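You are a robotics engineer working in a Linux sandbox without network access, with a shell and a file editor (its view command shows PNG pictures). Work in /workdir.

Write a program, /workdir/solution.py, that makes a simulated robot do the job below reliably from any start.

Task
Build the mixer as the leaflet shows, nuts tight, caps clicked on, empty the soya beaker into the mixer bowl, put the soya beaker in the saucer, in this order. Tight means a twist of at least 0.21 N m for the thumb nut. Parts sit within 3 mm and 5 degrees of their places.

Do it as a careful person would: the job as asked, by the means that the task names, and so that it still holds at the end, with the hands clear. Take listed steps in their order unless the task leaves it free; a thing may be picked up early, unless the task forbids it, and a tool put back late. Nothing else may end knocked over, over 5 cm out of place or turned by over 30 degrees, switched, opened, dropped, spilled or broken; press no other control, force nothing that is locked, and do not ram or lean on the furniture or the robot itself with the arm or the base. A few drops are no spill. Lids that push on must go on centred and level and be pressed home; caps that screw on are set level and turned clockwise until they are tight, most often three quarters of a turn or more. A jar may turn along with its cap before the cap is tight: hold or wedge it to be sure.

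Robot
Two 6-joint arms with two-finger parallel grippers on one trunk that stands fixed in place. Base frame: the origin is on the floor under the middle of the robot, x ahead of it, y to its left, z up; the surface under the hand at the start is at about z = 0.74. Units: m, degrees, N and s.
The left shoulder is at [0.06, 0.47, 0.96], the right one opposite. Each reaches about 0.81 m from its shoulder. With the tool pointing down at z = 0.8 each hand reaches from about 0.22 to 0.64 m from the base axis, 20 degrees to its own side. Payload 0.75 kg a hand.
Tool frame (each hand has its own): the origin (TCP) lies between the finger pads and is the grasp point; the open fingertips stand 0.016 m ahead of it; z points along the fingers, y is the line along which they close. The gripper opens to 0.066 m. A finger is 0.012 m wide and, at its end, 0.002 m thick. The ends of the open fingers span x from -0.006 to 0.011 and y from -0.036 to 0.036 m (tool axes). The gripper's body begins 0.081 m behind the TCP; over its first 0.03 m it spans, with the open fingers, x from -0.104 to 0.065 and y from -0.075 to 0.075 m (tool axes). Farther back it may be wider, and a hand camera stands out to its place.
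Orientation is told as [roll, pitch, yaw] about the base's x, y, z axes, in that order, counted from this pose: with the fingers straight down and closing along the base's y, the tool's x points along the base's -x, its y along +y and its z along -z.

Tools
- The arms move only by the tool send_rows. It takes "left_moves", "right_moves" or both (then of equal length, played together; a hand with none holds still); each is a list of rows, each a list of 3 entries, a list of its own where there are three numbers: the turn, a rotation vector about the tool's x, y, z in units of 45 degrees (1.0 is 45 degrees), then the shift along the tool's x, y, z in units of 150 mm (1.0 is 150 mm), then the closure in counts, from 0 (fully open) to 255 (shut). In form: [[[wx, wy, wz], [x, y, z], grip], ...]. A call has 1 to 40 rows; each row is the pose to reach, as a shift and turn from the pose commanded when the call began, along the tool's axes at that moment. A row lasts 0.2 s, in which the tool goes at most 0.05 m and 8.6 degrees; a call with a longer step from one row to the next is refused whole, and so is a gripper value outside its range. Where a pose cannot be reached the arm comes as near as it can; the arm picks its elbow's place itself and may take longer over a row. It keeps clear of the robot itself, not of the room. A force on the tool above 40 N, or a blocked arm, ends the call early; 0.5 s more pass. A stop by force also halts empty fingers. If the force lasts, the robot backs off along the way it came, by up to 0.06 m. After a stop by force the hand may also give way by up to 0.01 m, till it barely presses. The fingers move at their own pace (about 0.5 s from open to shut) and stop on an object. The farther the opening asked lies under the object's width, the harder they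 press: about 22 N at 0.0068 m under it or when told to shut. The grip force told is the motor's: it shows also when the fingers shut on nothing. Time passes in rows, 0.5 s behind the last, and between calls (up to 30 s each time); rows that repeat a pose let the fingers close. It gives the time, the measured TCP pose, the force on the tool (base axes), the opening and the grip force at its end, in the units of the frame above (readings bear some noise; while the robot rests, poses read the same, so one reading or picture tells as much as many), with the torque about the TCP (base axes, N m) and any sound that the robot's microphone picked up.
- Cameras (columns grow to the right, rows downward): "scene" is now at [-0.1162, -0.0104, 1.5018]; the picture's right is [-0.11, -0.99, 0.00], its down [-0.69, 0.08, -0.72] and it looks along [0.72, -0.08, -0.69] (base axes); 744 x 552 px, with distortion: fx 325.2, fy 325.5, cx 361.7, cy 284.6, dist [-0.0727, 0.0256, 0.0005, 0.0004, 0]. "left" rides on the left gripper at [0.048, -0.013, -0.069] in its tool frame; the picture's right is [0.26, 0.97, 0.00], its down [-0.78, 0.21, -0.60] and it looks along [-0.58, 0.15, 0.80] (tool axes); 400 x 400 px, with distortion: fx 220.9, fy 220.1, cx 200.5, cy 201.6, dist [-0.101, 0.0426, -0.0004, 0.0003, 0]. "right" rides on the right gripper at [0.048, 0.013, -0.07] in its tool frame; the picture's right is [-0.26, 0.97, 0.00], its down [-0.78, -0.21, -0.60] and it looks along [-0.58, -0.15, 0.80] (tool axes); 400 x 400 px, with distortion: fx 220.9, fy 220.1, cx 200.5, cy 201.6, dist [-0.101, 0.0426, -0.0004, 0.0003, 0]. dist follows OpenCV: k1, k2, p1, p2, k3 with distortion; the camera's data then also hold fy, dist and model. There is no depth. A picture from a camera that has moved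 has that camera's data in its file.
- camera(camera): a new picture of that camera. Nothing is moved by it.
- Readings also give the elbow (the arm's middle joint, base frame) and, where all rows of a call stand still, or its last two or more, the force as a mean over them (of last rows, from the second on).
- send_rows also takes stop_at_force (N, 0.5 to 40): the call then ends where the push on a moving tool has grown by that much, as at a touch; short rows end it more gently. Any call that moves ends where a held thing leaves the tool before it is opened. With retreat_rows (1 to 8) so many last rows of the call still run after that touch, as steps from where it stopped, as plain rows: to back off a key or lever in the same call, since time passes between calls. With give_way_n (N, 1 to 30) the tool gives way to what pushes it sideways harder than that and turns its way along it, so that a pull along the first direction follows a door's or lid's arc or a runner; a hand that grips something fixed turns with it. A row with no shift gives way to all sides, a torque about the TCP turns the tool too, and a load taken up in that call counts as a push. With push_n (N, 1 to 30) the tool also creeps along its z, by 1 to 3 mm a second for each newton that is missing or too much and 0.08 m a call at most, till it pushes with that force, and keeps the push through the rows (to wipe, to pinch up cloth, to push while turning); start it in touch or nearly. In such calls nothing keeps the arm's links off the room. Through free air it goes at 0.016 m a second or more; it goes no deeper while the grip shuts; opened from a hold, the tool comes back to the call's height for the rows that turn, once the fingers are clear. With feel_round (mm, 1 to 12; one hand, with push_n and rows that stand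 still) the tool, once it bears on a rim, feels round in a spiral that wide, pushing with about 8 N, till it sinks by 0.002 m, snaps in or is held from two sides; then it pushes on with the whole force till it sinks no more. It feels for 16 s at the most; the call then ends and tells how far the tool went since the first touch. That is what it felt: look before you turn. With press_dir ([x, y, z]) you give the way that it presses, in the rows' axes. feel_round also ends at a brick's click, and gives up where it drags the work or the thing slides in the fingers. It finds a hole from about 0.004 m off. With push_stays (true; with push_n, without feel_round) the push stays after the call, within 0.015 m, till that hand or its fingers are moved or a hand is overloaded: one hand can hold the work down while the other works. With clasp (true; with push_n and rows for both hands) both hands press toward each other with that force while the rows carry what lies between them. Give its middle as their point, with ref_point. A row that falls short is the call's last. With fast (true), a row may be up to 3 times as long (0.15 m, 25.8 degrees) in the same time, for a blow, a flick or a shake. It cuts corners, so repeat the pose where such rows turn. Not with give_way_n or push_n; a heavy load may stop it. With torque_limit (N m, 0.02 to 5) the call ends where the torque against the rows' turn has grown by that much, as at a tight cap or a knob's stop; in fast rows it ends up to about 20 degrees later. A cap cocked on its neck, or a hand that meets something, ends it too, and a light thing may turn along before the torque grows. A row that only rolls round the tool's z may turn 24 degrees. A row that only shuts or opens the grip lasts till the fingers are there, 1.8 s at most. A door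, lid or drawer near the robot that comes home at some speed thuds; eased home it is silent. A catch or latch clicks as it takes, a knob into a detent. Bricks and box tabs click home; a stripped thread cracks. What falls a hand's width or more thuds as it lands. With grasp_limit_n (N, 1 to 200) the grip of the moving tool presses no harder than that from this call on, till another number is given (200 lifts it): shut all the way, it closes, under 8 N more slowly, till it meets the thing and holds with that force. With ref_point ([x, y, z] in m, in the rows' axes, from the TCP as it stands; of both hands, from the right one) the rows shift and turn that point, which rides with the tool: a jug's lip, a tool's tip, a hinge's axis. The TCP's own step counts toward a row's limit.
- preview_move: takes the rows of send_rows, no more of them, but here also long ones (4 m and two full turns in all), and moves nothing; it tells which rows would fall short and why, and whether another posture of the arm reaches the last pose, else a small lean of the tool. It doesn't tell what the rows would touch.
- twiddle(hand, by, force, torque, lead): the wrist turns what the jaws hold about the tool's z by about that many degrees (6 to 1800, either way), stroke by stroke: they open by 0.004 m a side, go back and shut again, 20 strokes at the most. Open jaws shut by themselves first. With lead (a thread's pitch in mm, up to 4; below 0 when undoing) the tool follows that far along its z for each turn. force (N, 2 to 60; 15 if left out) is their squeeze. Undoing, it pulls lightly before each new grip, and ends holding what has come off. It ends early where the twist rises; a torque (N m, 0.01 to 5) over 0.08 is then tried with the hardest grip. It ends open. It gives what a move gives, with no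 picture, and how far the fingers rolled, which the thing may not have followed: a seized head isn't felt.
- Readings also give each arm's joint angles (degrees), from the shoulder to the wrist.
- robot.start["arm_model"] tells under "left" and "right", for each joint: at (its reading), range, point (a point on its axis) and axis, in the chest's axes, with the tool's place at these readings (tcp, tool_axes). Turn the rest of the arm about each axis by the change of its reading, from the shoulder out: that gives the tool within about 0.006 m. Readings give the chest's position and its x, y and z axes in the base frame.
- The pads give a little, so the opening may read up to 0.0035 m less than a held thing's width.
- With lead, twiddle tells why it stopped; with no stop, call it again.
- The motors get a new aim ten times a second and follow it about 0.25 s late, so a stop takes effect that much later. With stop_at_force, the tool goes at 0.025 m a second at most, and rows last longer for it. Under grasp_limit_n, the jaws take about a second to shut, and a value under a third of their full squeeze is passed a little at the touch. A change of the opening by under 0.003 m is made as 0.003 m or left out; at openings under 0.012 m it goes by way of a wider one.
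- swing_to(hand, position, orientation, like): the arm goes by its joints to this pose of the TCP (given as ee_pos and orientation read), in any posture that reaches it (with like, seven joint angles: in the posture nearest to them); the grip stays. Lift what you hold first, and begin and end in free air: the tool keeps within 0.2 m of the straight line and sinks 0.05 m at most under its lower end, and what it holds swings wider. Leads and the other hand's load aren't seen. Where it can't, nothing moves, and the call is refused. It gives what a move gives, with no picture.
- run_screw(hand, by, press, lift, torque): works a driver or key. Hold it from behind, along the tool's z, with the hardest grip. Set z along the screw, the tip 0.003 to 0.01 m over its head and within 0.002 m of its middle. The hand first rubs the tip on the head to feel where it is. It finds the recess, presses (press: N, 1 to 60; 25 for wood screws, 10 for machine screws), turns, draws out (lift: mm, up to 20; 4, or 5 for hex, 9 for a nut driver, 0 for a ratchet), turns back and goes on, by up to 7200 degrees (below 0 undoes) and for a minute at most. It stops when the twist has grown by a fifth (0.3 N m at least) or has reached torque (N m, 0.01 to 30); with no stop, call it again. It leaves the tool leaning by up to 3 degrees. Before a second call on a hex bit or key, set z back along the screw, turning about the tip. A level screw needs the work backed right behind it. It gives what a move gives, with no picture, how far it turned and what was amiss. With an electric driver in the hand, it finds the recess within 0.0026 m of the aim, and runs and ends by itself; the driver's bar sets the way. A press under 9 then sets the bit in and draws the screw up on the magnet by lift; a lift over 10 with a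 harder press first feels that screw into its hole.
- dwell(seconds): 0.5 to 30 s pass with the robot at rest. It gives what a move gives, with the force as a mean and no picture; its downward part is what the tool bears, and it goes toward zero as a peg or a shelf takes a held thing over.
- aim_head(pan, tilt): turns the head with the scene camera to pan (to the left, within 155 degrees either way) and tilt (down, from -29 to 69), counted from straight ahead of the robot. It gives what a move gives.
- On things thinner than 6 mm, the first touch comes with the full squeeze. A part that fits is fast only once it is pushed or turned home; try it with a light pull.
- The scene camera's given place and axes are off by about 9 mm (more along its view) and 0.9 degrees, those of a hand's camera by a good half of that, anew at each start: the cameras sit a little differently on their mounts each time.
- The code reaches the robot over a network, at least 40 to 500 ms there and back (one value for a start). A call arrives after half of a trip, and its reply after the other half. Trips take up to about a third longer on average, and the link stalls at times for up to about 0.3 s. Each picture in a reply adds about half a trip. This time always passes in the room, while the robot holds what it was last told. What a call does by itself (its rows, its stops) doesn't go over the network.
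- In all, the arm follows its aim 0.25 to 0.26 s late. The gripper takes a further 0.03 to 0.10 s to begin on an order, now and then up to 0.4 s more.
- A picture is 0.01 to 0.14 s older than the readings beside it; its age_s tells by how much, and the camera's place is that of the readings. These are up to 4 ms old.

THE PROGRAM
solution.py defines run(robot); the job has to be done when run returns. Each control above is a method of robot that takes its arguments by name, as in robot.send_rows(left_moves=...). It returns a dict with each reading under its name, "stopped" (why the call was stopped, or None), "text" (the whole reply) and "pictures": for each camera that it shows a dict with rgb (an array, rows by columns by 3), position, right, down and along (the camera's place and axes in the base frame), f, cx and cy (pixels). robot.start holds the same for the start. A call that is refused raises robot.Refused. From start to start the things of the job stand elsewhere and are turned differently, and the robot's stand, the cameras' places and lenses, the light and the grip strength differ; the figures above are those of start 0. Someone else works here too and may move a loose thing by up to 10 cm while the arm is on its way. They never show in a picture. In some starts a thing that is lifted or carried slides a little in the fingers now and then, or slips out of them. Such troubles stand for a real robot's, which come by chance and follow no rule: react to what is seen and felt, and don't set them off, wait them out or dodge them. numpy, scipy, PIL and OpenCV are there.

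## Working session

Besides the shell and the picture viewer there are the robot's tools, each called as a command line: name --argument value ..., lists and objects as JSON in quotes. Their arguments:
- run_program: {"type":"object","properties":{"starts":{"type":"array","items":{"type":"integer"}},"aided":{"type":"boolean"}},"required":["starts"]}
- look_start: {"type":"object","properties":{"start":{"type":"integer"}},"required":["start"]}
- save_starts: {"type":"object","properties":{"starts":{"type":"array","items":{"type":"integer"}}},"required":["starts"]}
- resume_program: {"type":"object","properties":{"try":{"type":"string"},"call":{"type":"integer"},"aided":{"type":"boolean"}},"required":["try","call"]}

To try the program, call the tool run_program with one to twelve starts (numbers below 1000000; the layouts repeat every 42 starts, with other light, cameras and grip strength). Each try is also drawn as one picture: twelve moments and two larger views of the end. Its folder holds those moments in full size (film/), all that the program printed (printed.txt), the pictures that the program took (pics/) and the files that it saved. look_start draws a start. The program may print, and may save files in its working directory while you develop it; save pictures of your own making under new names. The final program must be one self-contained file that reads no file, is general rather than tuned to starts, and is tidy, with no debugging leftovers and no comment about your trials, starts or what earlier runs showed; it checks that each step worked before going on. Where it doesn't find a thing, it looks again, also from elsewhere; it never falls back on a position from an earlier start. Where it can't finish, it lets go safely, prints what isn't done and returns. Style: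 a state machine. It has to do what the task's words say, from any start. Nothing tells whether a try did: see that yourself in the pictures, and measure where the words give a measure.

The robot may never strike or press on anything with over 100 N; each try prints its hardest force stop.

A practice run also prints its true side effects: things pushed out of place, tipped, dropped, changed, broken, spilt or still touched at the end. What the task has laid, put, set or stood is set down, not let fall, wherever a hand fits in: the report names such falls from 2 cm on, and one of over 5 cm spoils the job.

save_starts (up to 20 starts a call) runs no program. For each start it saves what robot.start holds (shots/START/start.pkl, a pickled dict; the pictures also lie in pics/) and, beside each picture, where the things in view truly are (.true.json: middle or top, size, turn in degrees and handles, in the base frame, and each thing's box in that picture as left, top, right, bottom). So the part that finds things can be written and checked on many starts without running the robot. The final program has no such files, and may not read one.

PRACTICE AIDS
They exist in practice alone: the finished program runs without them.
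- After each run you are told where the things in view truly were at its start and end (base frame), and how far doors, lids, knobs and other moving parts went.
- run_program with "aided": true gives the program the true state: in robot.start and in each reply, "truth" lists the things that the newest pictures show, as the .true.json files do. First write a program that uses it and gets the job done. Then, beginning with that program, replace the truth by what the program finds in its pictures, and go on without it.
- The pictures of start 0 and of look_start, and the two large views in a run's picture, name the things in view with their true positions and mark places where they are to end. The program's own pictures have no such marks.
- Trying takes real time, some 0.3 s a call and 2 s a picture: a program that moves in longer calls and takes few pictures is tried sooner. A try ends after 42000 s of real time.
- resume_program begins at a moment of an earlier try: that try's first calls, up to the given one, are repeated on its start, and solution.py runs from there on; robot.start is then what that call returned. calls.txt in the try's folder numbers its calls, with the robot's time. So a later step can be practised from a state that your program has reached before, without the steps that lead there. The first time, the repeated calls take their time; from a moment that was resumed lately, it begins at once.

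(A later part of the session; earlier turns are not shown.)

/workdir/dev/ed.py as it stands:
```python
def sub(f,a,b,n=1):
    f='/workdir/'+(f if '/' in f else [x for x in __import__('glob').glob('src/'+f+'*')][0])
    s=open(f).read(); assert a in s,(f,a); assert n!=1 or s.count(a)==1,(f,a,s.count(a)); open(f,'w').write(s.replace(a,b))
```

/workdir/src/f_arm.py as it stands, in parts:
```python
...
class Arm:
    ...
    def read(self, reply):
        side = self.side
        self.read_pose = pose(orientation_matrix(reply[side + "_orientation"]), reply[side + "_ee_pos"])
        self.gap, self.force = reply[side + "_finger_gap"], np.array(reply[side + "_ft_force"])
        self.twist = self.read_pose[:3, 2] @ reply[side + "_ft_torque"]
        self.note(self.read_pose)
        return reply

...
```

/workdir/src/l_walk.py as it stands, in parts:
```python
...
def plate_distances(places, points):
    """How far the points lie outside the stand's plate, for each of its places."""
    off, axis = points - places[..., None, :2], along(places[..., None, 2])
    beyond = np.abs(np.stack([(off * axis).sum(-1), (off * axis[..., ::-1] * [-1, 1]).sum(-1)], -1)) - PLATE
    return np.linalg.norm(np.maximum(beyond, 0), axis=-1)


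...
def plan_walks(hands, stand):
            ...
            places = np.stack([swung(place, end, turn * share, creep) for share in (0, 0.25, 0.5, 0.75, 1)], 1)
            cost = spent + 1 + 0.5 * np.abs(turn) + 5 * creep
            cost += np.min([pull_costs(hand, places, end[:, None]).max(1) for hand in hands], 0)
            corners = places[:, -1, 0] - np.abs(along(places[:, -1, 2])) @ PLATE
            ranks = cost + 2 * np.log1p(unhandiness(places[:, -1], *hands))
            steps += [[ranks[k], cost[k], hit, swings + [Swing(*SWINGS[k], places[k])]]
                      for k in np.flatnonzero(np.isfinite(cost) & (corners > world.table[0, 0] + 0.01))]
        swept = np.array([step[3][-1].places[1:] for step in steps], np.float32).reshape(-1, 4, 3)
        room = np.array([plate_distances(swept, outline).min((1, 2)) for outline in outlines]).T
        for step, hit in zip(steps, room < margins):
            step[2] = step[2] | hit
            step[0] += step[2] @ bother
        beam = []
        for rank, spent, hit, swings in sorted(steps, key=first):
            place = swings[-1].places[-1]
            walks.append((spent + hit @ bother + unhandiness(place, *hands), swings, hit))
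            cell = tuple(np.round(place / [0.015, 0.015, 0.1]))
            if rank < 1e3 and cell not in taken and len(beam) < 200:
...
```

```bash
cd /workdir && cat src/h_x_find.py && cat /tmp/mem.py; grep -n "cache" src/*.py
```

```text
# ---------------------------------------------------------------------------
# Finding things in a set of views
# ---------------------------------------------------------------------------

PALE = ("white", "steel")
ON_ITS_SIDE, UPSIDE_DOWN = rot_y(np.pi / 2), rot_y(np.pi)


def mosaic(views, height, measure):
    """The mean over the views, on a level plane, of an image that measure makes with a mask of its valid pixels."""
    points = np.dstack([CELLS, np.full(CELLS.shape[:2], height)])
    total, count = 0.0, 0.3
    for view in views:
        pixels, shown = view.pixels_of(points)
        image, valid = (sample(x.astype(np.float32), pixels) for x in measure(view))
        total, count = total + shown * valid * image, count + shown * valid
    return total / count


def explained(view, world, material):
    """The pixels that known things account for. Other materials may still show on the flat supports."""
    mask, back = np.zeros((view.height, view.width), bool), inv(view.pose)
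    for thing in world.things:
        if thing.known:
            T = back @ thing.pose
            drawn, inside = view.silhouettes.get(thing, (None, None))
            if drawn is None or np.abs(drawn - T).max() > 0.003:
                inside = view.silhouette(thing.shape, T, 2.5 * MM)
                view.silhouettes[thing] = T, inside
            if thing.name in world.SUPPORTS and material != thing.kind.material:
                inside = inside & ~cv2.erode(inside.astype(np.uint8), np.ones((9, 9))).astype(bool)
            mask |= inside
    return mask


def measure_table(world, views):
    """Finds the table's front and right edges as long straight lines with a plain surface beside them."""
    lines = mosaic(views, TABLE_Z, lambda view: (view.busy, ~explained(view, world, "white")))
    for axis, places, along in ((0, np.arange(0.15, 0.35, 0.002), np.arange(-0.55, 0.4, 0.01)),
                                (1, np.arange(-0.76, -0.54, 0.002), np.arange(0.32, 0.7, 0.005))):
        best = 0.0
        for slant in np.arange(-3, 3.1, 0.5) * DEG:
            across = places[:, None] + (along - along.mean()) * slant
            points = np.dstack(np.broadcast_arrays(across, along)[::1 - 2 * axis])
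            strength = read_map(lines, points).mean(1)
            drop = strength[:-10] / (np.convolve(strength, np.ones(7) / 7, "valid")[4:] + 0.1)
            if drop.max() > best:
                best, world.table[0, axis] = drop.max(), across[drop.argmax()].max()
    world.wall = world.table[0, 1] - 0.033


def hints(thing, views, most):
    """Places where the views show the thing's colour, or for a pale thing any edges, that nothing accounts for."""
    kind, world = thing.kind, thing.world

    def measure(view):
        image = view.busy if kind.material in PALE else view.looks(MATERIALS.index(kind.material))
        valid = ~explained(view, world, kind.material)
        return image * valid, 0.3 + 0.7 * valid

    size = np.hypot(*np.ptp(kind.shape.corners, axis=0)[:2]) / 2
    height = np.median(kind.shape.cloud[:, 2]) + TABLE_Z
    evidence = mosaic(views, height, measure) * world.on_table(CELLS, 4 * MM)
    evidence = blur(evidence.astype(np.float32), 0.45 * size / CELL)
    for _ in range(most):
        peak = np.unravel_index(evidence.argmax(), evidence.shape)
        if evidence[peak] < 0.025:
            return
        yield CELLS[peak]
        evidence[np.linalg.norm(CELLS - CELLS[peak], axis=2) < max(0.9 * size, 0.018)] = 0


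def best_views(thing, views):
    """The views that show the thing, those that show it largest and most complete first."""
    points = apply(thing.pose, thing.shape.cloud[::5])
    sizes = []
    for view in views:
        shown, back = view.pixels_of(points)[1], inv(view.pose)
        for shape, T, _ in blockers_for(thing, view.pose):
            shown[shown] = ~shape.hides(inv(T)[:3, 3], apply(inv(T) @ back, points[shown]), -2 * MM)
        sizes.append(shown.mean() ** 2 * (shown.mean() > 0.1) / norm(apply(back, thing.middle)))
    return [views[k] for k in np.argsort(sizes)[::-1] if sizes[k] > 0]


def trial_fit(view, thing, T, covariance):
    """Fits the thing near T without telling the filter. Returns the fit, and the pose on its support."""
    thing.reset(thing.estimator, T, covariance)
    seen_at, A = relative(thing, view)
    spread = thing.estimator.spread(A)
    fit = Fit(view, thing.shape, seen_at, spread, blockers_for(thing, view.pose))
    share = covariance @ A[:, thing.index].T @ np.linalg.inv(spread)
    return fit, nudged(T, share @ pose_gap(fit.pose, seen_at))


def merit(fit, kind):
    """How well a fit bears the thing out: by its edges, and by its colour unless it is pale."""
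    return fit.support * (1 if kind.material in PALE else 0.5 + 0.5 * soft(fit.likeness, 0.1, 0.6))


def borne_out(thing, T, views):
    """The mean merit of a pose in the views, where a single view counts for less, and the pose made better."""
    total, weight, reach = 0.0, 2.0, 3 + 0.02 * thing.shape.radius / MM
    for view in views:
        fit, fitted = trial_fit(view, thing, T, variances([reach, reach, 0.2], [0.05, 0.05, 4]))
        total, weight = total + merit(fit, thing.kind) * np.sqrt(fit.length), weight + np.sqrt(fit.length)
        T = fitted if fit.support > 0.6 else T
    return total / weight, T


def turns_to_try(thing):
    """The ways it may rest, each with the doubt in its heading."""
    kind = thing.kind
    headings = (-15, 0, 15) if thing.name == "leaflet" else range(0, round(kind.period / DEG) or 1, 30)
    turns = [(rot_z(yaw * DEG), 14 if kind.period else 0.05) for yaw in headings]
    return turns + [(rot_z(yaw * DEG) @ ON_ITS_SIDE, 14) for yaw in range(0, 180, 30) if kind.topples]


def at_rest(thing, R, xy):
    return resting_pose(thing.shape, R, xy, thing.world.floor_at(xy))


def settled(thing, T):
    """The pose in which a thing comes to rest from T: on an end or on its side, whichever is nearer."""
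    level = T[:3, 2] * ([0, 0, 1] if abs(T[2, 2]) > 0.6 else [1, 1, 0]) if thing.kind.topples else UP
    return at_rest(thing, rot_between(T[:3, 2], level) @ T[:3, :3], apply(T, thing.shape.centre)[:2])


def find(thing, views, enough=0.55, most=8):
    """Looks for a thing all over the views, and tells the filter where it is. True if it is found."""
    kind, shape, estimator = thing.kind, thing.shape, thing.estimator
    last, reach = thing.pose, 3 + 0.2 * shape.radius / MM
    thing.known, best = False, (0.0, None)
    for xy in hints(thing, views, most):
        thing.reset(estimator, at_rest(thing, np.eye(3), xy), np.zeros((6, 6)))
        showing, tried = best_views(thing, views)[:4], []
        for view, (R, yaw) in itertools.product(showing[:2], turns_to_try(thing)):
            fit, T = trial_fit(view, thing, at_rest(thing, R, xy), variances([reach, reach, 0.2], [0.05, 0.05, yaw]))
            tried.append((merit(fit, kind), at_rest(thing, T[:3, :3], apply(T, shape.centre)[:2])))
        for _, T in sorted(tried, key=first, reverse=True)[:3]:
            best = max(best, borne_out(thing, T, showing), key=first)
        if best[0] > (0.62 if shape.radius > 0.1 else 0.72):
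            break
    thing.merit, thing.examined = best[0], False
    thing.reset(estimator, best[1] if best[0] > enough else last, variances([reach / 2, reach / 2, 0.2], [0.05, 0.05, 5]))
    if best[0] > enough:
        thing.known = thing.name == "leaflet" or any([observe(view, thing) for view in best_views(thing, views)])
    return thing.known


def end_evidence(view, thing, T):
    """Above zero if the end that faces the camera looks as it should at T. The tops of caps and nuts
    are plain; underneath, a cap has a dark hole and a nut the edges of a collar."""
    radii = {"nut": (7, 8, 9), "crank cap": (1.2, 5.8), "shaft cap": (1.2, 5.8)}.get(thing.name)
    if not radii:
        return 0.0
    rings = np.multiply.outer(radii, [rot_z(a * DEG)[:, 0] * MM for a in range(0, 360, 30)])
    toward = unit(apply(inv(T), [0, 0, 0]) - thing.shape.centre)[2]
    pixels = view.project(apply(T, rings + UP * thing.shape.corners[:, 2].max() * (toward > 0)))
    if thing.name == "nut":
        underside = soft(sample(view.busy.astype(np.float32), pixels).mean(), 0.2, 0.4)
    else:
        underside = soft(np.divide(*np.median(sample(view.level, pixels).sum(2), axis=1)), 0.8, 0.45)
    return soft(abs(toward), 0.25, 0.45) * view.shows(pixels).all() * (1 - 2 * underside) * np.sign(toward)


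def make_out(thing, views):
    """Decides from close views which way up a thing is and whether it leans. False if it isn't there."""
    kind, shape, start, middle = thing.kind, thing.shape, thing.pose, thing.middle
    leans = [np.eye(3)] + [rot_exp(rot_z(a * DEG)[:, 0] * 25 * DEG) for a in range(0, 360, 60)]
    tried = []
    for lean, flip in itertools.product(leans, (np.eye(3), UPSIDE_DOWN)):
        R, score = lean @ start[:3, :3] @ flip, 0.02 * flip[2, 2]
        T = pose(R, middle - R @ shape.centre)
        for view, doubt in zip(views * 2, (12, 6, 3, 3)):
            fit, T = trial_fit(view, thing, T, variances([doubt / 4, doubt / 4, 1.5], doubt))
            if doubt == 3:
                score += (merit(fit, kind) + 0.3 * end_evidence(view, thing, fit.pose)) / 2
        tried.append((score - 0.04 * soft(leaning(T), 5 * DEG, 12 * DEG), T))
    score, T = max(tried, key=first)
    if thing.name == "sleeve" and T[2, 2] < 0:
        T = T @ pose(UPSIDE_DOWN, 2 * shape.centre)
    doubt = variances([2, 2, 1.5], 3)
    if leaning(T) < 7 * DEG:
        T, doubt = settled(thing, T), variances([2, 2, 0.2], [0.05, 0.05, 4])
    thing.reset(thing.estimator, T, doubt)
    thing.merit = score
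    thing.known = thing.examined = score > 0.55 and any([observe(view, thing) for view in views])
    return thing.known


def leaning(T):
    """How far a round thing is from standing on an end or lying on its side."""
    return abs(wrap(angle_between(T[:3, 2], UP), np.pi / 2))
import sys,threading,time,collections,os,runpy
peak=collections.Counter(); main=threading.main_thread().ident
def watch():
    while True:
        f=sys._current_frames()[main]; names=[]
        while f:
            if '/src/' in f.f_code.co_filename: names.append(f.f_code.co_name)
            f=f.f_back
        k='<'.join(names[:3]); peak[k]=max(peak[k],rss); time.sleep(0.003)
threading.Thread(target=watch,daemon=True).start()
sys.argv=sys.argv[1:]
try: runpy.run_path(sys.argv[0],run_name='__main__')
finally:
    for k,v in peak.most_common(8): print(v,k)
    print('min',min(peak.values()),'median',sorted(peak.values())[len(peak)//2])
src/b_shape.py:109:    @functools.cached_property
src/c_picture.py:48:        self.cache = {}
src/c_picture.py:74:        if material not in self.cache:
src/c_picture.py:75:            self.cache[material] = LOOKS[MATERIALS[material]](*self.tones).astype(np.float32)
src/c_picture.py:76:        return self.cache[material]
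src/c_picture.py:78:    @functools.cached_property
src/c_picture.py:86:        if "grain" not in self.cache:
src/c_picture.py:90:            self.cache["grain"] = np.dstack([xx - yy, 2 * xy]) * ((self.covered == 0) / total)[..., None]
src/c_picture.py:91:        if (material, scale) not in self.cache:
src/c_picture.py:93:            field = np.dstack([-step * 2.5 * np.hypot(scale, 1.0), self.cache["grain"] * np.hypot(scale / 1.6, 1.0)])
src/c_picture.py:94:            self.cache[material, scale] = blur(field.astype(np.float32), scale)
src/c_picture.py:95:        return self.cache[material, scale]
src/d_parts.py:27:@functools.cache
src/g_sight.py:54:        self.covered, self.cache = cv2.dilate(mask, cv2.getStructuringElement(cv2.MORPH_ELLIPSE, (7, 7))), {}
```

```bash
cd /workdir && cat src/z_job.py
```

```text
# ---------------------------------------------------------------------------
# The job, as a state machine
# ---------------------------------------------------------------------------

# The leaflet's steps: the part, its parent, and in mm its x and z on that and its Seat's three heights.
LEAFLET = [
    ("bowl", "stand", 0, 14, 6, 6, 1.5),
    ("paddle", "bowl", 0, 4, 16, 16, 1.5),
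    ("sleeve", "stand", POST_X, 14, 123, 123, 1.5),
    ("sleeve", "stand", -POST_X, 14, 123, 123, 1.5),
    ("bridge", "stand", 0, 109, 28, 44, 1.5),
    ("bush", "bridge", 0, 0, 42, 42, 1.5),
    ("nut", "stand", POST_X, 119, 18, 18, 9),
    ("nut", "stand", -POST_X, 119, 18, 18, 9),
    ("crank", "paddle", 0, 111, 22, 22, 3.5),
    ("crank cap", "crank", CRANK_PIN_X, 12, 22, 22, 9),
    ("shaft cap", "paddle", 0, 122, 11, 11, 7),
]
SURVEY = {"left": [(0.34, 0.28), (0.58, 0.28), (0.52, 0.04), (0.34, 0.06)],
          "right": [(0.34, -0.52), (0.6, -0.5), (0.62, -0.27), (0.58, -0.05), (0.34, -0.04), (0.36, -0.27)]}
MOST_SETBACKS = 14
MOST_SEARCHES = 4
CHECKS = 3


class Step:
    """One part to fit, and how far that has got."""

    def __init__(self, world, name, parent, x, z, *heights):
        self.name, self.presses = name, 0
        self.seat = Seat(world[parent], pose(p=(x * MM, 0, z * MM)), *np.array(heights) * MM)
        self.undo()

    @property
    def miss(self):
        return (self.thing.local - self.seat.local)[:3, 3]

    def undo(self):
        self.thing, self.checks, self.seated, self.done = None, 0, False, False

    def confirm(self, shift, tilt):
        """The part sits in its seat, with so many millimetres and degrees of play."""
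        self.thing.home = self.seat.local[:3, 3]
        self.seated, self.done = True, self.seat.proud < 5 * MM
        lift = self.seat.proud if self.done else np.inf
        self.thing.play = np.array([shift * MM, shift * MM, lift, tilt * DEG, tilt * DEG, np.inf])

    def guide_by(self, other, drop):
        """From now on the part is kept in line by that of another step, so far above it."""
        self.thing.attach(other.thing)
        self.seat = self.seat._replace(parent=other.thing, local=pose(p=-UP * drop))
        self.confirm(0.4, 0.2)


class Job:
    """Each state is a method that returns the next one."""

    def __init__(self, robot):
        self.robot, self.world = robot, World()
        self.hands = self.left, self.right = [Hand(robot, self.world, side) for side in ("left", "right")]
        self.left.other, self.right.other = self.right, self.left
        self.stand, self.beaker, self.saucer = (self.world[name] for name in ("stand", "beaker", "saucer"))
        self.steps = [Step(self.world, *entry) for entry in LEAFLET]
        self.building_place, self.plan, self.doubts = None, None, []
        self.gathered = self.stand_placed = self.room_made = self.emptied = self.beaker_placed = self.inspected = False
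        self.setbacks, self.surveys, self.searches, self.stagings = Counter(), 0, Counter(), Counter()

    def run(self):
        state = self.wake
        while state:
            try:
                state = state()
            except (Setback, ValueError, self.robot.Refused) as setback:
                print("Setback:", setback)
                self.setbacks[self.left_to_do()[:1]] += 1
                state = self.recover if self.setbacks[self.left_to_do()[:1]] < MOST_SETBACKS else self.give_up

    # What is known

    @property
    def step(self):
        return next((step for step in self.steps if not step.done), None)

    @property
    def lost(self):
        return [thing for thing in self.world.things if thing.loose and (not thing.known or thing.missed > 1)
                and self.searches[thing] < MOST_SEARCHES]

    def left_to_do(self):
        return tuple(["fit the " + step.name for step in self.steps if not step.done] +
                     ["empty the beaker"] * (not self.emptied) + ["put the beaker in the saucer"] * (not self.beaker_placed))

    def nearest_hand(self, point):
        return self.left if point[1] > 0.04 else self.right

    def destination(self, thing):
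        """Where a thing is to go once the stand is at the building place."""
        step = next((step for step in self.steps if step.name == thing.name and not step.thing), None)
        if thing is self.stand:
            return self.building_place
        if thing is self.beaker:
            return raised(self.saucer.pose, SAUCER_FLOOR)
        return self.destination(step.seat.parent) @ step.seat.local if step else thing.pose

    def targets(self, step):
        """The poses that will do for a step's part. The crank is to lie along the bridge."""
        seated = step.seat.parent.pose @ step.seat.local
        if step.name != "crank":
            return KINDS[step.name].alike(seated)
        return [T for T in KINDS["paddle"].alike(seated) if abs(T[:3, 0] @ self.stand.pose[:3, 0]) > 0.7]

    # States

    def wake(self):
        for hand in self.hands:
            hand.wake()
        return self.survey

    def choose(self):
        step = self.step
        if self.lost:
            return self.seek
        if not all(thing.known for thing in self.world.things if thing.name not in ("board", "leaflet")
                   if thing.name in (step and step.name, "stand") or not step):
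            return self.give_up
        if not self.gathered:
            return self.gather
        if not self.stand_placed:
            return self.walk_stand
        if not self.room_made:
            return self.make_room
        if step and step.checks:
            return self.check_seat
        if step:
            return self.fetch if not step.seated else self.tighten_nut if step.name == "nut" else self.press_cap
        if not self.emptied:
            return self.empty_beaker
        return self.place_beaker if not self.beaker_placed else self.inspect if not self.inspected else self.finish

    def survey(self):
        """Looks over the whole table, from other places each time, and finds what isn't known."""
        views, shift = [], rot_z(2.4 * self.surveys)[:, 0] * 0.05 * bool(self.surveys)
        self.surveys += 1
        for hand in sorted(self.hands, key=lambda hand: hand.parked):
            for xy in SURVEY[hand.side]:
                with contextlib.suppress(NoViewpoint):
                    views.append(hand.peer(np.r_[xy, TABLE_Z] + shift, 0.36, unit(6 * shift - UP), high=True))
        for thing in self.lost:
            if thing.name == "bowl" and self.surveys == 1:
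                measure_table(self.world, views)
            self.searches[thing] = 0 if find(thing, views, most=4 + 4 * self.surveys) else self.searches[thing] + 1
        return self.choose

    def seek(self):
        """Looks for a lost thing round about where it was; after that, everywhere."""
        thing = self.lost[0]
        if self.searches[thing]:
            return self.survey
        self.searches[thing], thing.known, views = 1, False, []
        point = np.r_[thing.middle[:2], TABLE_Z]
        for offset in ((0, 0, 0), (-0.05, 0.06, 0), (-0.05, -0.06, 0)):
            with contextlib.suppress(NoViewpoint):
                views.append(self.nearest_hand(point).peer(point + offset, 0.32, high=True))
        if views and find(thing, views, 0.65):
            self.searches[thing] = 0
        return self.choose

    def gather(self):
        """Drags in the parts that lie where neither hand can take them."""
        self.world.blocked = []
        for thing in self.world.standing():
            if thing.kind.pinches and remoteness(self.hands, thing.middle) > 0.02:
                self.examine(thing)
                if not plan_carry(self.hands, thing, thing.pose, [thing.pose], LIFT, rough=True):
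                    if self.drag_in(thing):
                        return self.choose
                    if thing.middle[0] > 0.5 and self.stagings[self.stand] < 8:
                        self.world.blocked.append(thing)
        self.gathered = True
        return self.choose

    def walk_stand(self):
        """Clears the stand's way and swings it on by one pull, till it stands well for the work."""
        self.building_place = self.stand.pose
        self.world.reserved = [(MIXER, self.building_place)]
        self.stagings[self.stand] += 1
        tried = set()
        for _, swings, in_the_way in plan_walks(self.hands, self.stand):
            if not swings or self.stagings[self.stand] > 30:
                self.stand_placed, self.world.blocked = not self.world.blocked, []
                self.gathered = not self.stand_placed
                return self.choose
            attempt = *swings[0][:3], *in_the_way
            pulling = attempt not in tried and plan_pull(self.hands, self.stand, swings[0], *in_the_way)
            tried.add(attempt)
            if pulling:
                break
        else:
            raise Setback("the stand can't be drawn nearer")
        self.building_place = pose_at(swings[-1].places[-1])
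        self.world.reserved = [(MIXER, self.building_place)]
        cramped = [] if in_the_way or self.world.blocked else [thing for thing in self.cramped() if self.stagings[thing] < 3]
        self.world.reserved += [(self.stand.shape, pose_at(place)) for swing in swings for place in swing.places[::2]]
        if in_the_way:
            self.stage_any(in_the_way)
        elif not self.stage_some(cramped):
            hand, grasp = pulling
            self.gathered = not self.world.blocked
            pull(hand, self.stand, swings[0], grasp)
            hand.look(self.stand)
            hand.peer(self.stand.middle, 0.3, wanted=[self.stand])
        return self.choose

    def make_room(self):
        """Moves away the parts that the finished mixer would put out of reach."""
        self.room_made = not self.stage_some([thing for thing in self.cramped() if self.stagings[thing] < 5])
        return self.choose

    def fetch(self):
        """Picks up the next part, or first moves it to where that is easier."""
        step, plans = self.step, []
        things = [step.thing] if step.thing else [thing for thing in self.world.all(step.name) if thing.loose]
        thing = min(things, key=lambda thing: (self.stagings[thing], norm(thing.middle - self.right.shoulder)))
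        self.examine(thing)
        targets, rise = self.targets(step), step.seat.rise + 0.02
        plan = plan_carry(self.hands, thing, thing.pose, targets, rise)
        if thing.loose and (not plan or plan.cost > 6 and self.stagings[thing] < 2):
            staging = plan_staging(self.hands, thing, self.right, targets, rise)
            if staging and (not plan or staging.cost + 2.5 < plan.cost):
                self.stage(thing, staging)
                return self.choose
        if not plan:
            if not self.drag_in(thing):
                self.clear_round(thing)
            return self.choose
        self.plan, step.checks = plan, CHECKS * (not thing.loose)
        (pick_up if thing.loose else take_hold)(thing, plan)
        step.undo()
        return self.fit

    def fit(self):
        """Brings the held part down to its seat and lets it go there."""
        step, hand = self.step, self.plan.hand
        fitting = Fitting(hand, step.seat, self.plan)
        self.left.clicked = self.right.clicked = False
        if not fitting.engaged:
            fitting.approach()
            if not fitting.find_way_in():
                raise Setback("the %s does not find its way in" % step.name)
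        fitting.work_down()
        if step.name == "crank":
            fitting.turn_along(self.stand)
        step.thing, step.checks = hand.held, CHECKS
        fitting.let_go()
        return self.check_seat

    def check_seat(self):
        """Makes sure by eye that the part sits where it belongs."""
        step = self.step
        step.checks -= 1
        if not self.shows(step.thing, 25 * (CHECKS - 1 - step.checks)):
            if not step.checks:
                step.thing.lose()
                step.undo()
            raise Setback("the %s does not show in its place" % step.name)
        step.checks = 0
        if step.miss[2] > step.seat.proud + 1.5 * MM or norm(step.miss[:2]) > 4 * MM:
            raise Setback("the %s is not home" % step.name)
        step.confirm(2 if step.name == "bowl" else 1.2, 10 if step.name == "crank" else 1.2)
        if step.name == "bush":
            next(other for other in self.steps if other.name == "paddle").guide_by(step, 91 * MM)
        return self.choose

    def tighten_nut(self):
        step = self.step
        step.seated = step.done = tighten(self.right, step.thing, step.seat)
        if not step.done:
            raise Setback("the nut did not get tight")
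        return self.choose

    def press_cap(self):
        step = self.step
        step.checks = CHECKS
        shows = press(self.right, step.thing)
        step.checks = 0
        step.presses += 1
        self.world["crank"].loosen(variances([0, 0, 1], [4, 4, 0]))
        step.done = any(hand.clicked for hand in self.hands) or step.presses > 2 and bool(shows) and step.miss[2] < MM
        if not step.done:
            step.seated = step.presses % 3 > 0
            raise Setback("the %s did not click" % step.name)
        return self.choose

    def empty_beaker(self):
        """Pours with whichever hand can; hands the beaker over to the right one by way of the table if need be."""
        beaker, self.beaker_placed = self.beaker, False
        starts = {hand: pouring_starts(hand, beaker, self.stand) for hand in self.hands}
        plans = [plan_carry([hand], beaker, beaker.pose, start[0], 0.0, start[1]) for hand, start in starts.items() if start]
        plan = min(filter(None, plans), key=first, default=None)
        if not plan:
            start = starts[self.right]
            self.stage(beaker, start and plan_staging(self.hands, beaker, self.right, start[0], 0.0, start[1]))
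            return self.choose
        origin = beaker.pose
        pick_up(beaker, plan)
        pour(plan.hand, self.stand)
        self.emptied = True
        if plan.hand is self.right:
            set_down(plan.hand, origin, (origin @ plan.grasp.held)[:3, :3])
        return self.place_beaker

    def place_beaker(self):
        """Stands the beaker in the saucer, and looks into it."""
        beaker, hand = self.beaker, self.left
        targets = beaker.kind.alike(raised(self.saucer.pose, SAUCER_FLOOR))
        if not beaker.held:
            plan = plan_carry([hand], beaker, beaker.pose, targets, LIFT)
            if not plan:
                self.stage(beaker, plan_staging(self.hands, beaker, hand, targets, LIFT))
                return self.choose
            pick_up(beaker, plan)
        set_down(hand, *easiest_target(hand, targets, self.saucer), self.saucer)
        view = hand.peer(apply(beaker.pose, UP * 0.085), 0.17, wanted=[beaker, self.saucer])
        if beaker.missed or norm((beaker.pose - self.saucer.pose)[:2, 3]) > 0.015:
            raise Setback("the beaker does not stand in the saucer")
        self.beaker_placed, self.emptied = True, not shows_beans(view, beaker)
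        if not self.emptied:
            raise Setback("there are still beans in the beaker")
        return self.choose

    def inspect(self):
        """A last look at the whole mixer."""
        self.inspected = True
        for step in self.steps:
            if step.name != "bush" and not self.shows(step.thing) or norm(step.miss) > 3 * MM:
                self.doubts.append("the %s may not sit as it should" % step.name)
        return self.choose

    def recover(self):
        """Gets the hands free and empty again."""
        for hand in self.hands:
            if not hand.parked:
                hand.relax()
                if hand.held:
                    self.unload(hand)
                else:
                    hand.set_grip(max(hand.gap, 0.02), 2)
                    hand.withdraw()
        return self.choose

    def give_up(self):
        for hand in self.hands:
            with contextlib.suppress(Setback, self.robot.Refused):
                if hand.held:
                    self.unload(hand)
        return self.finish()

    def finish(self):
        for hand in self.hands:
            with contextlib.suppress(Setback, self.robot.Refused):
                hand.park()
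        if self.left_to_do():
            print("Not done:", ", ".join(self.left_to_do()))
        print("In doubt: " + "; ".join(self.doubts) if self.doubts else "Stopped." if self.left_to_do() else "The job is done.")

    # Actions that several states share

    def examine(self, thing):
        """Looks from close by at a thing that may have toppled, from above and toward one of its ends."""
        if thing.kind.topples and thing.loose and not thing.examined and (thing.name != "sleeve" or thing.pose[2, 2] < 0.9):
            hand = self.nearest_hand(thing.middle)
            outward = unit((thing.middle - hand.shoulder) * [1, 1, 0])
            axis = thing.pose[:3, 2] * np.sign(thing.pose[:3, 2] @ outward) if abs(thing.pose[2, 2]) < 0.5 else outward
            thing.known = False
            views = [hand.peer(thing.middle, 0.135 + thing.shape.radius, sight) for sight in (-UP, unit(axis - UP))]
            if not make_out(thing, views):
                raise Setback("the %s is not where it was seen" % thing.name)

    def shows(self, thing, side=0):
        """Looks at a part on the mixer from up to three sides. True as soon as it shows."""
        hand = self.nearest_hand(thing.middle)
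        outward = unit((thing.middle - hand.shoulder) * [1, 1, 0])
        for turn in (side, side + 50, side - 50):
            with contextlib.suppress(NoViewpoint):
                hand.peer(thing.middle, 0.14 + thing.shape.radius, unit(rot_z(turn * DEG) @ outward - 0.8 * UP))
                if hand.look(thing.parent, thing) or hand.seen[thing]:
                    return True
        return False

    def cramped(self):
        """The parts that could not be taken once the mixer stands at the building place."""
        for thing in self.world.standing():
            near = plate_distances(place_of(self.building_place), thing.middle[None, :2])[0] < 0.16 + thing.shape.radius
            if near and thing.kind.pinches and thing.name not in ("bowl", "paddle"):
                self.examine(thing)
                plan = plan_carry(self.hands, thing, thing.pose, [thing.pose], LIFT, rough=True, foresee=True)
                if not plan or plan.opening - plan.grasp.pinch.width < 7 * MM:
                    yield thing

    def stage_some(self, things):
        """Like stage_any, but tells whether it worked."""
        with contextlib.suppress(NoWay):
            return bool(things) and not self.stage_any(things)

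    def stage(self, thing, plan):
        self.stagings[thing] += 1
        if not plan or self.stagings[thing] > 8:
            raise NoWay("there is no handier place for the %s" % thing.name)
        pick_up(thing, plan)
        set_down(plan.hand, plan.target, (plan.target @ plan.grasp.held)[:3, :3])

    def stage_any(self, things):
        """Moves the first of the things that can be taken to a handier place."""
        for thing in things:
            self.examine(thing)
            finisher = self.left if thing.name in ("bowl", "beaker") else self.right
            targets = thing.kind.alike(self.destination(thing))
            plan = plan_staging(self.hands, thing, finisher, targets, LIFT)
            if plan and plan.hand is not finisher and plan.cost > HOPELESS - 5 and not self.stand_placed:
                self.world.reserved = []  # the other hand will take it on before the stand comes
                plan = plan_staging(self.hands, thing, finisher, targets, LIFT)
            thing.stubborn += 1 if plan else 3
            if plan:
                self.stage(thing, plan)
            if plan or self.drag_in(thing):
                return
        raise NoWay("the %s can't be moved" % things[0].name)

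    def drag_in(self, thing):
        """Drags a remote thing to where it is easier to take, if that can be done."""
        plan = thing.loose and not thing.kind.vessel and self.stagings[thing] < 8 and plan_drag(self.hands, thing)
        if plan:
            self.stagings[thing] += 1
            drag(thing, plan)
        return bool(plan)

    def clear_round(self, thing):
        """Moves a neighbour away from a thing that the fingers can't get at."""
        back = inv(thing.pose)
        gaps = {other: thing.shape.distance(apply(back @ other.pose, other.shape.cloud), 0.15)
                for other in self.world.standing(thing) if other.loose and other.kind.pinches}
        near = sorted((other for other in gaps if gaps[other] < 0.15), key=lambda other: gaps[other] + 0.03 * self.stagings[other])
        if not near:
            raise NoWay("the %s can't be taken" % thing.name)
        self.world.reserved.append((ELBOW_ROOM, pose_at(np.r_[thing.middle[:2], 0])))
        self.stage_any(near)

    def unload(self, hand):
        """Lifts what a hand holds clear of the mixer and sets it on the table."""
        thing = hand.held
        over_mixer = plate_distances(place_of(self.stand.pose), thing.middle[None, :2])[0] == 0
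        hand.lift(max(TABLE_Z + 0.16 - thing.pose[2, 3], 0.01) if over_mixer else 0.02)
        hand.check()
        hand.look(thing)
        put_aside(hand)


def run(robot):
    Job(robot).run()
```

```bash
cd /workdir && python - <<'E' && python dev/build.py dev/aid.py && cat dryall.sh && (time python /tmp/mem.py dev/dry.py 5 2>&1 | tail -12)
exec(open('dev/ed.py').read())
sub('l_walk','''        room = np.array([plate_distances(swept, outline).min((1, 2)) for outline in outlines]).T
''','''        room = np.hstack([[plate_distances(batch, outline).min((1, 2)) for outline in outlines]
                          for batch in np.array_split(swept, 1 + len(swept) // 200)]).T
''')
sub('h_x_find','''    thing.known, best = False, (0.0, None)
    for xy in hints''','''    thing.known, best = False, (0.0, None)
    for view in views:
        view.cache.clear()
    for xy in hints''')
E
```

```text
#!/bin/bash
# dryall.sh starts... -> /tmp/dry/N.txt
mkdir -p /tmp/dry; cd /workdir; printf '%s\n' "$@" | xargs -P2 -I{} sh -c 'V=1 timeout 900 python dev/dry.py {} > /tmp/dry/{}.txt 2>&1'
for s in "$@"; do tail -1 /tmp/dry/$s.txt | cut -c1-${W:-300}; done
5 OK t68 mem 177 rows 5183 [ 415 -119  -46] pulls 4 moves 3 ['beaker:l4.6>(335,280)']
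173 headroom<pours<pouring_starts
173 <genexpr><cells<headroom
173 readings_for<strain<pours
173 pours<pouring_starts<empty_beaker
165 inverse<readings_for<strain
160 <genexpr><inverse<readings_for
157 readings_for<strain<carrying_costs
155 strain<carrying_costs<plan_carry
min 81 median 131
real	1m5.824s
user	1m4.977s
sys	0m3.759s
```

run_program --starts '[63,64,69,61,130]' --aided true

```text
start 63: the program ran to its end; ended at 2523 s after 1206 calls; force stops 0; side effects: none; picture: runs/072_start63/film.png
truly, at the start (base frame, m): mixer stand middle [0.571, -0.005, 0.808], turned 93.0 degrees; mixer bowl middle [0.584, 0.356, 0.776], turned -177.0 degrees; mixer paddle middle [0.573, -0.337, 0.807], turned 150.0 degrees; mixer bridge middle [0.348, -0.078, 0.745], turned -90.0 degrees; long sleeve middle [0.415, -0.286, 0.795], turned -90.0 degrees; long sleeve middle [0.414, -0.346, 0.795], turned -90.0 degrees; shaft bush middle [0.413, -0.076, 0.75], turned 68.0 degrees; mixer crank middle [0.545, -0.522, 0.757], turned -157.0 degrees; thumb nut middle [0.473, -0.21, 0.747], turned -83.0 degrees; thumb nut middle [0.394, -0.391, 0.755], turned 70.0 degrees; shaft cap middle [0.415, -0.57, 0.748], turned -33.0 degrees; crank cap middle [0.364, -0.527, 0.751], turned 107.0 degrees; soya beaker middle [0.418, 0.177, 0.783], turned -99.0 degrees; saucer top [0.425, 0.317, 0.744], turned 176.0 degrees; saucer middle [0.425, 0.317, 0.746], turned 176.0 degrees; peg board middle [0.386, -0.361, 0.753], turned -90.0 degrees
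truly, at the end (base frame, m): mixer stand middle [0.44, -0.125, 0.808], turned 128.0 degrees; mixer bowl middle [0.44, -0.125, 0.79], turned 67.0 degrees; mixer paddle middle [0.44, -0.125, 0.825], turned -144.0 degrees; mixer bridge middle [0.44, -0.126, 0.854], turned -52.0 degrees; long sleeve middle [0.517, -0.224, 0.801], turned -84.0 degrees; long sleeve middle [0.363, -0.027, 0.801], turned -51.0 degrees; shaft bush middle [0.441, -0.126, 0.859], turned 13.0 degrees; mixer crank middle [0.461, -0.153, 0.885], turned -54.0 degrees; thumb nut middle [0.517, -0.223, 0.866], turned -101.0 degrees; thumb nut middle [0.363, -0.027, 0.866], turned 67.0 degrees; shaft cap middle [0.441, -0.126, 0.89], turned 1.0 degrees; crank cap middle [0.481, -0.183, 0.898], turned 118.0 degrees; soya beaker middle [0.424, 0.317, 0.787], turned -73.0 degrees; saucer top [0.425, 0.317, 0.744], turned 176.0 degrees; peg board middle [0.383, -0.363, 0.753], turned -91.0 degrees; saucer middle [0.425, 0.317, 0.746], turned 176.0 degrees
The job is done.

start 64: the program ran to its end; ended at 1033 s after 435 calls; force stops 0; side effects: none; picture: runs/072_start64/film.png
truly, at the start (base frame, m): mixer stand middle [0.535, -0.078, 0.808], turned -107.0 degrees; mixer bowl middle [0.574, 0.249, 0.776], turned 28.0 degrees; mixer paddle middle [0.569, -0.326, 0.807], turned 83.0 degrees; mixer bridge middle [0.339, -0.094, 0.745], turned -90.0 degrees; long sleeve middle [0.388, -0.335, 0.795], turned -90.0 degrees; long sleeve middle [0.388, -0.395, 0.795], turned -90.0 degrees; shaft bush middle [0.498, -0.454, 0.75], turned -60.0 degrees; mixer crank middle [0.5, -0.557, 0.757], turned -34.0 degrees; thumb nut middle [0.395, -0.562, 0.747], turned -149.0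 degrees; thumb nut middle [0.276, -0.549, 0.747], turned 134.0 degrees; shaft cap middle [0.436, -0.402, 0.748], turned -155.0 degrees; crank cap middle [0.451, -0.274, 0.751], turned -166.0 degrees; soya beaker middle [0.303, 0.137, 0.783], turned 111.0 degrees; saucer top [0.387, 0.268, 0.744], turned 94.0 degrees; peg board middle [0.36, -0.41, 0.753], turned -90.0 degrees; saucer middle [0.387, 0.268, 0.746], turned 94.0 degrees
truly, at the end (base frame, m): mixer stand middle [0.404, -0.101, 0.808], turned -50.0 degrees; mixer bowl middle [0.405, -0.1, 0.79], turned -14.0 degrees; mixer paddle middle [0.405, -0.099, 0.825], turned 122.0 degrees; mixer bridge middle [0.408, -0.097, 0.878], turned -48.0 degrees; long sleeve middle [0.484, -0.196, 0.801], turned -86.0 degrees; long sleeve middle [0.323, -0.005, 0.801], turned -30.0 degrees; shaft bush middle [0.498, -0.454, 0.75], turned -60.0 degrees; mixer crank middle [0.5, -0.557, 0.757], turned -34.0 degrees; thumb nut middle [0.395, -0.562, 0.747], turned -149.0 degrees; thumb nut middle [0.276, -0.549, 0.747], turned 134.0 degrees; shaft cap middle [0.436, -0.402, 0.748], turned -155.0 degrees; crank cap middle [0.451, -0.274, 0.751], turned -166.0 degrees; soya beaker middle [0.303, 0.137, 0.783], turned 111.0 degrees; saucer top [0.387, 0.268, 0.744], turned 94.0 degrees; peg board middle [0.359, -0.41, 0.753], turned -90.0 degrees; saucer middle [0.387, 0.268, 0.746], turned 94.0 degrees
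Not done: fit the bridge, fit the bush, fit the nut, fit the nut, fit the crank, fit the crank cap, fit the shaft cap, empty the beaker, put the beaker in the saucer
Stopped.

start 69: the program ran to its end; ended at 1564 s after 594 calls; force stops 0; side effects: none; picture: runs/072_start69/film.png
truly, at the start (base frame, m): mixer stand middle [0.535, 0.03, 0.808], turned 93.0 degrees; mixer bowl middle [0.575, 0.334, 0.776], turned 147.0 degrees; mixer paddle middle [0.519, -0.301, 0.807], turned -73.0 degrees; mixer bridge middle [0.299, -0.016, 0.745], turned -95.0 degrees; long sleeve middle [0.378, -0.31, 0.795], turned -96.0 degrees; long sleeve middle [0.372, -0.369, 0.795], turned -96.0 degrees; shaft bush middle [0.624, -0.319, 0.75], turned 172.0 degrees; mixer crank middle [0.566, -0.461, 0.757], turned 9.0 degrees; thumb nut middle [0.412, -0.218, 0.747], turned 13.0 degrees; thumb nut middle [0.397, -0.017, 0.747], turned -143.0 degrees; shaft cap middle [0.46, -0.182, 0.748], turned -162.0 degrees; crank cap middle [0.447, -0.447, 0.751], turned -106.0 degrees; soya beaker middle [0.331, 0.233, 0.783], turned -63.0 degrees; saucer top [0.326, 0.342, 0.744], turned -91.0 degrees; saucer middle [0.326, 0.342, 0.746], turned -91.0 degrees
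truly, at the end (base frame, m): mixer stand middle [0.422, -0.079, 0.808], turned 153.0 degrees; mixer bowl middle [0.575, 0.334, 0.776], turned 147.0 degrees; mixer paddle middle [0.549, -0.314, 0.807], turned -46.0 degrees; mixer bridge middle [0.474, -0.564, 0.745], turned 179.0 degrees; long sleeve middle [0.378, -0.31, 0.795], turned -96.0 degrees; long sleeve middle [0.372, -0.369, 0.795], turned -96.0 degrees; shaft bush middle [0.624, -0.319, 0.75], turned 172.0 degrees; mixer crank middle [0.566, -0.461, 0.757], turned 9.0 degrees; thumb nut middle [0.451, -0.369, 0.747], turned -32.0 degrees; thumb nut middle [0.51, -0.409, 0.747], turned 171.0 degrees; shaft cap middle [0.486, -0.503, 0.748], turned 153.0 degrees; crank cap middle [0.447, -0.447, 0.751], turned -106.0 degrees; soya beaker middle [0.331, 0.233, 0.783], turned -63.0 degrees; saucer top [0.326, 0.342, 0.744], turned -91.0 degrees; saucer middle [0.326, 0.342, 0.746], turned -91.0 degrees; peg board middle [0.342, -0.381, 0.753], turned -96.0 degrees
Not done: fit the bowl, fit the paddle, fit the sleeve, fit the sleeve, fit the bridge, fit the bush, fit the nut, fit the nut, fit the crank, fit the crank cap, fit the shaft cap, empty the beaker, put the beaker in the saucer
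Stopped.

start 61: the program ran to its end; ended at 2352 s after 993 calls; force stops 0; side effects: none; picture: runs/072_start61/film.png
truly, at the start (base frame, m): mixer stand middle [0.474, -0.086, 0.808], turned 172.0 degrees; mixer bowl middle [0.485, 0.165, 0.776], turned 48.0 degrees; mixer paddle middle [0.595, -0.303, 0.807], turned -90.0 degrees; mixer bridge middle [0.257, -0.054, 0.745], turned -79.0 degrees; long sleeve middle [0.318, -0.278, 0.795], turned -73.0 degrees; long sleeve middle [0.336, -0.335, 0.795], turned -73.0 degrees; shaft bush middle [0.435, -0.494, 0.75], turned -52.0 degrees; mixer crank middle [0.507, -0.449, 0.757], turned -108.0 degrees; thumb nut middle [0.272, -0.386, 0.755], turned 103.0 degrees; thumb nut middle [0.467, -0.238, 0.747], turned 83.0 degrees; shaft cap middle [0.452, -0.417, 0.748], turned -88.0 degrees; crank cap middle [0.352, -0.244, 0.755], turned -32.0 degrees; soya beaker middle [0.294, 0.141, 0.783], turned -90.0 degrees; saucer top [0.315, 0.362, 0.744], turned -74.0 degrees; peg board middle [0.313, -0.358, 0.753], turned -73.0 degrees
truly, at the end (base frame, m): mixer stand middle [0.436, -0.138, 0.808], turned 135.0 degrees; mixer bowl middle [0.435, -0.138, 0.79], turned 25.0 degrees; mixer paddle middle [0.434, -0.138, 0.825], turned -13.0 degrees; mixer bridge middle [0.435, -0.137, 0.854], turned 135.0 degrees; long sleeve middle [0.347, -0.05, 0.801], turned -58.0 degrees; long sleeve middle [0.524, -0.226, 0.801], turned -81.0 degrees; shaft bush middle [0.435, -0.138, 0.859], turned -2.0 degrees; mixer crank middle [0.467, -0.137, 0.775], turned -88.0 degrees; thumb nut middle [0.524, -0.226, 0.866], turned 149.0 degrees; thumb nut middle [0.347, -0.05, 0.866], turned 105.0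 degrees; shaft cap middle [0.452, -0.417, 0.748], turned -88.0 degrees; crank cap middle [0.57, -0.488, 0.751], turned 151.0 degrees; soya beaker middle [0.294, 0.141, 0.783], turned -90.0 degrees; saucer top [0.315, 0.362, 0.744], turned -74.0 degrees; saucer middle [0.315, 0.362, 0.746], turned -74.0 degrees; peg board middle [0.313, -0.358, 0.753], turned -73.0 degrees
Not done: fit the crank, fit the crank cap, fit the shaft cap, empty the beaker, put the beaker in the saucer
Stopped.

start 130: the program ran to its end; ended at 2358 s after 1006 calls; force stops 0; side effects: none; picture: runs/072_start130/film.png
truly, at the start (base frame, m): mixer stand middle [0.462, -0.037, 0.808], turned -177.0 degrees; mixer bowl middle [0.538, 0.262, 0.776], turned -153.0 degrees; mixer paddle middle [0.55, -0.383, 0.807], turned -134.0 degrees; mixer bridge middle [0.249, -0.06, 0.745], turned -93.0 degrees; long sleeve middle [0.307, -0.312, 0.795], turned -78.0 degrees; long sleeve middle [0.32, -0.371, 0.795], turned -78.0 degrees; shaft bush middle [0.368, -0.602, 0.75], turned 89.0 degrees; mixer crank middle [0.539, -0.554, 0.757], turned 1.0 degrees; thumb nut middle [0.344, -0.174, 0.747], turned 125.0 degrees; thumb nut middle [0.44, -0.236, 0.747], turned 28.0 degrees; shaft cap middle [0.398, -0.438, 0.748], turned 29.0 degrees; crank cap middle [0.313, -0.412, 0.759], turned 52.0 degrees; soya beaker middle [0.339, 0.101, 0.783], turned 14.0 degrees; saucer top [0.298, 0.249, 0.744], turned -78.0 degrees; peg board middle [0.296, -0.391, 0.753], turned -78.0 degrees; saucer middle [0.298, 0.249, 0.746], turned -78.0 degrees
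truly, at the end (base frame, m): mixer stand middle [0.419, -0.121, 0.808], turned 145.0 degrees; mixer bowl middle [0.419, -0.119, 0.79], turned 127.0 degrees; mixer paddle middle [0.418, -0.12, 0.825], turned -124.0 degrees; mixer bridge middle [0.419, -0.121, 0.854], turned -35.0 degrees; long sleeve middle [0.522, -0.193, 0.801], turned -74.0 degrees; long sleeve middle [0.316, -0.049, 0.801], turned -33.0 degrees; shaft bush middle [0.418, -0.12, 0.859], turned 177.0 degrees; mixer crank middle [0.446, -0.139, 0.885], turned -33.0 degrees; thumb nut middle [0.316, -0.05, 0.866], turned 84.0 degrees; thumb nut middle [0.522, -0.192, 0.866], turned 9.0 degrees; shaft cap middle [0.418, -0.121, 0.89], turned 143.0 degrees; crank cap middle [0.476, -0.159, 0.898], turned -58.0 degrees; soya beaker middle [0.296, 0.25, 0.787], turned 26.0 degrees; saucer top [0.298, 0.249, 0.744], turned -78.0 degrees; peg board middle [0.296, -0.391, 0.753], turned -78.0 degrees; saucer middle [0.298, 0.249, 0.746], turned -78.0 degrees
The job is done.
```

```bash
cd /workdir && cat lg.py; grep -n "SETBACK" runs/072_start*/dev.log | cut -c1-220
```

```text
"""lg.py run [from [to]] : compact log"""
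import sys,re
L=open(f'runs/{sys.argv[1]}/dev.log').read().splitlines(); a=int(sys.argv[2]) if len(sys.argv)>2 else 0; b=int(sys.argv[3]) if len(sys.argv)>3 else 1e9
full=len(sys.argv)>4; out=[]; run=[]
def flush():
    global run
    if run:
        k=run[0][1]
        if k=='stroke': out.append(f'{run[0][0]}  strokes '+' '.join('/'.join(x[2].split()[2:5:2]) for x in run))
        elif k=='peck': out.append(f'{run[0][0]}  {len(run)} pecks, last '+run[-1][2].split('peck')[1])
        else: out.append(f'{run[0][0]}  {len(run)} {k}, last '+run[-1][2].split(k)[1])
    run=[]
for l in L:
    m=re.match(r'\s*(\d+)\s+(\S+)',l)
    if not m: out.append(l); continue
    n,k=int(m[1]),m[2]
    if not a<=n<=b or "{'stops so far'" in l and l.count(':')==1: continue
    l=re.sub(r'\s+',' ',l).strip().replace('[ ','[').replace(' ]',']')
    if k in('stroke','peck','bear','rattle') and not full:
        if run and run[0][1]!=k: flush()
        run.append((n,k,l)); continue
    flush(); out.append(l[:150])
flush(); print('\n'.join(out))
runs/072_start130/dev.log:137:  689 SETBACK the crank slipped out of the fingers fit/approach/travel/check
runs/072_start61/dev.log:44:  187 SETBACK no clear way for the left hand fit/approach/travel
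runs/072_start61/dev.log:168:  815 SETBACK the crank is not home check_seat
runs/072_start61/dev.log:180:  863 SETBACK the crank is not home check_seat
runs/072_start61/dev.log:199:  923 SETBACK the crank does not show in its place check_seat
runs/072_start61/dev.log:208:  935 SETBACK the crank does not show in its place check_seat
runs/072_start61/dev.log:217:  947 SETBACK the crank does not show in its place check_seat
runs/072_start61/dev.log:231:  992 SETBACK the fingers are held up at the crank fetch/stage/pick_up/take_hold/reach_for
runs/072_start63/dev.log:132:  488 SETBACK the bridge slipped out of the fingers fetch/pick_up/check
runs/072_start63/dev.log:158:  595 SETBACK the nut is not where it was seen fetch/pick_up/take_hold/reach_for/confirm
runs/072_start64/dev.log:10:   65 SETBACK the crank cap can't be moved walk_stand/stage_any
runs/072_start64/dev.log:100:  359 SETBACK the bridge slipped out of the fingers fit/find_way_in/peck/check
runs/072_start69/dev.log:87:  309 SETBACK the stand is not where it was seen walk_stand/pull
runs/072_start69/dev.log:97:  348 SETBACK the stand is not where it was seen walk_stand/pull
runs/072_start69/dev.log:107:  387 SETBACK the stand is not where it was seen walk_stand/pull
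runs/072_start69/dev.log:117:  426 SETBACK the stand is not where it was seen walk_stand/pull
runs/072_start69/dev.log:161:  535 SETBACK the stand is not where it was seen walk_stand/pull
runs/072_start69/dev.log:180:  593 SETBACK the stand is not where it was seen walk_stand/pull
```

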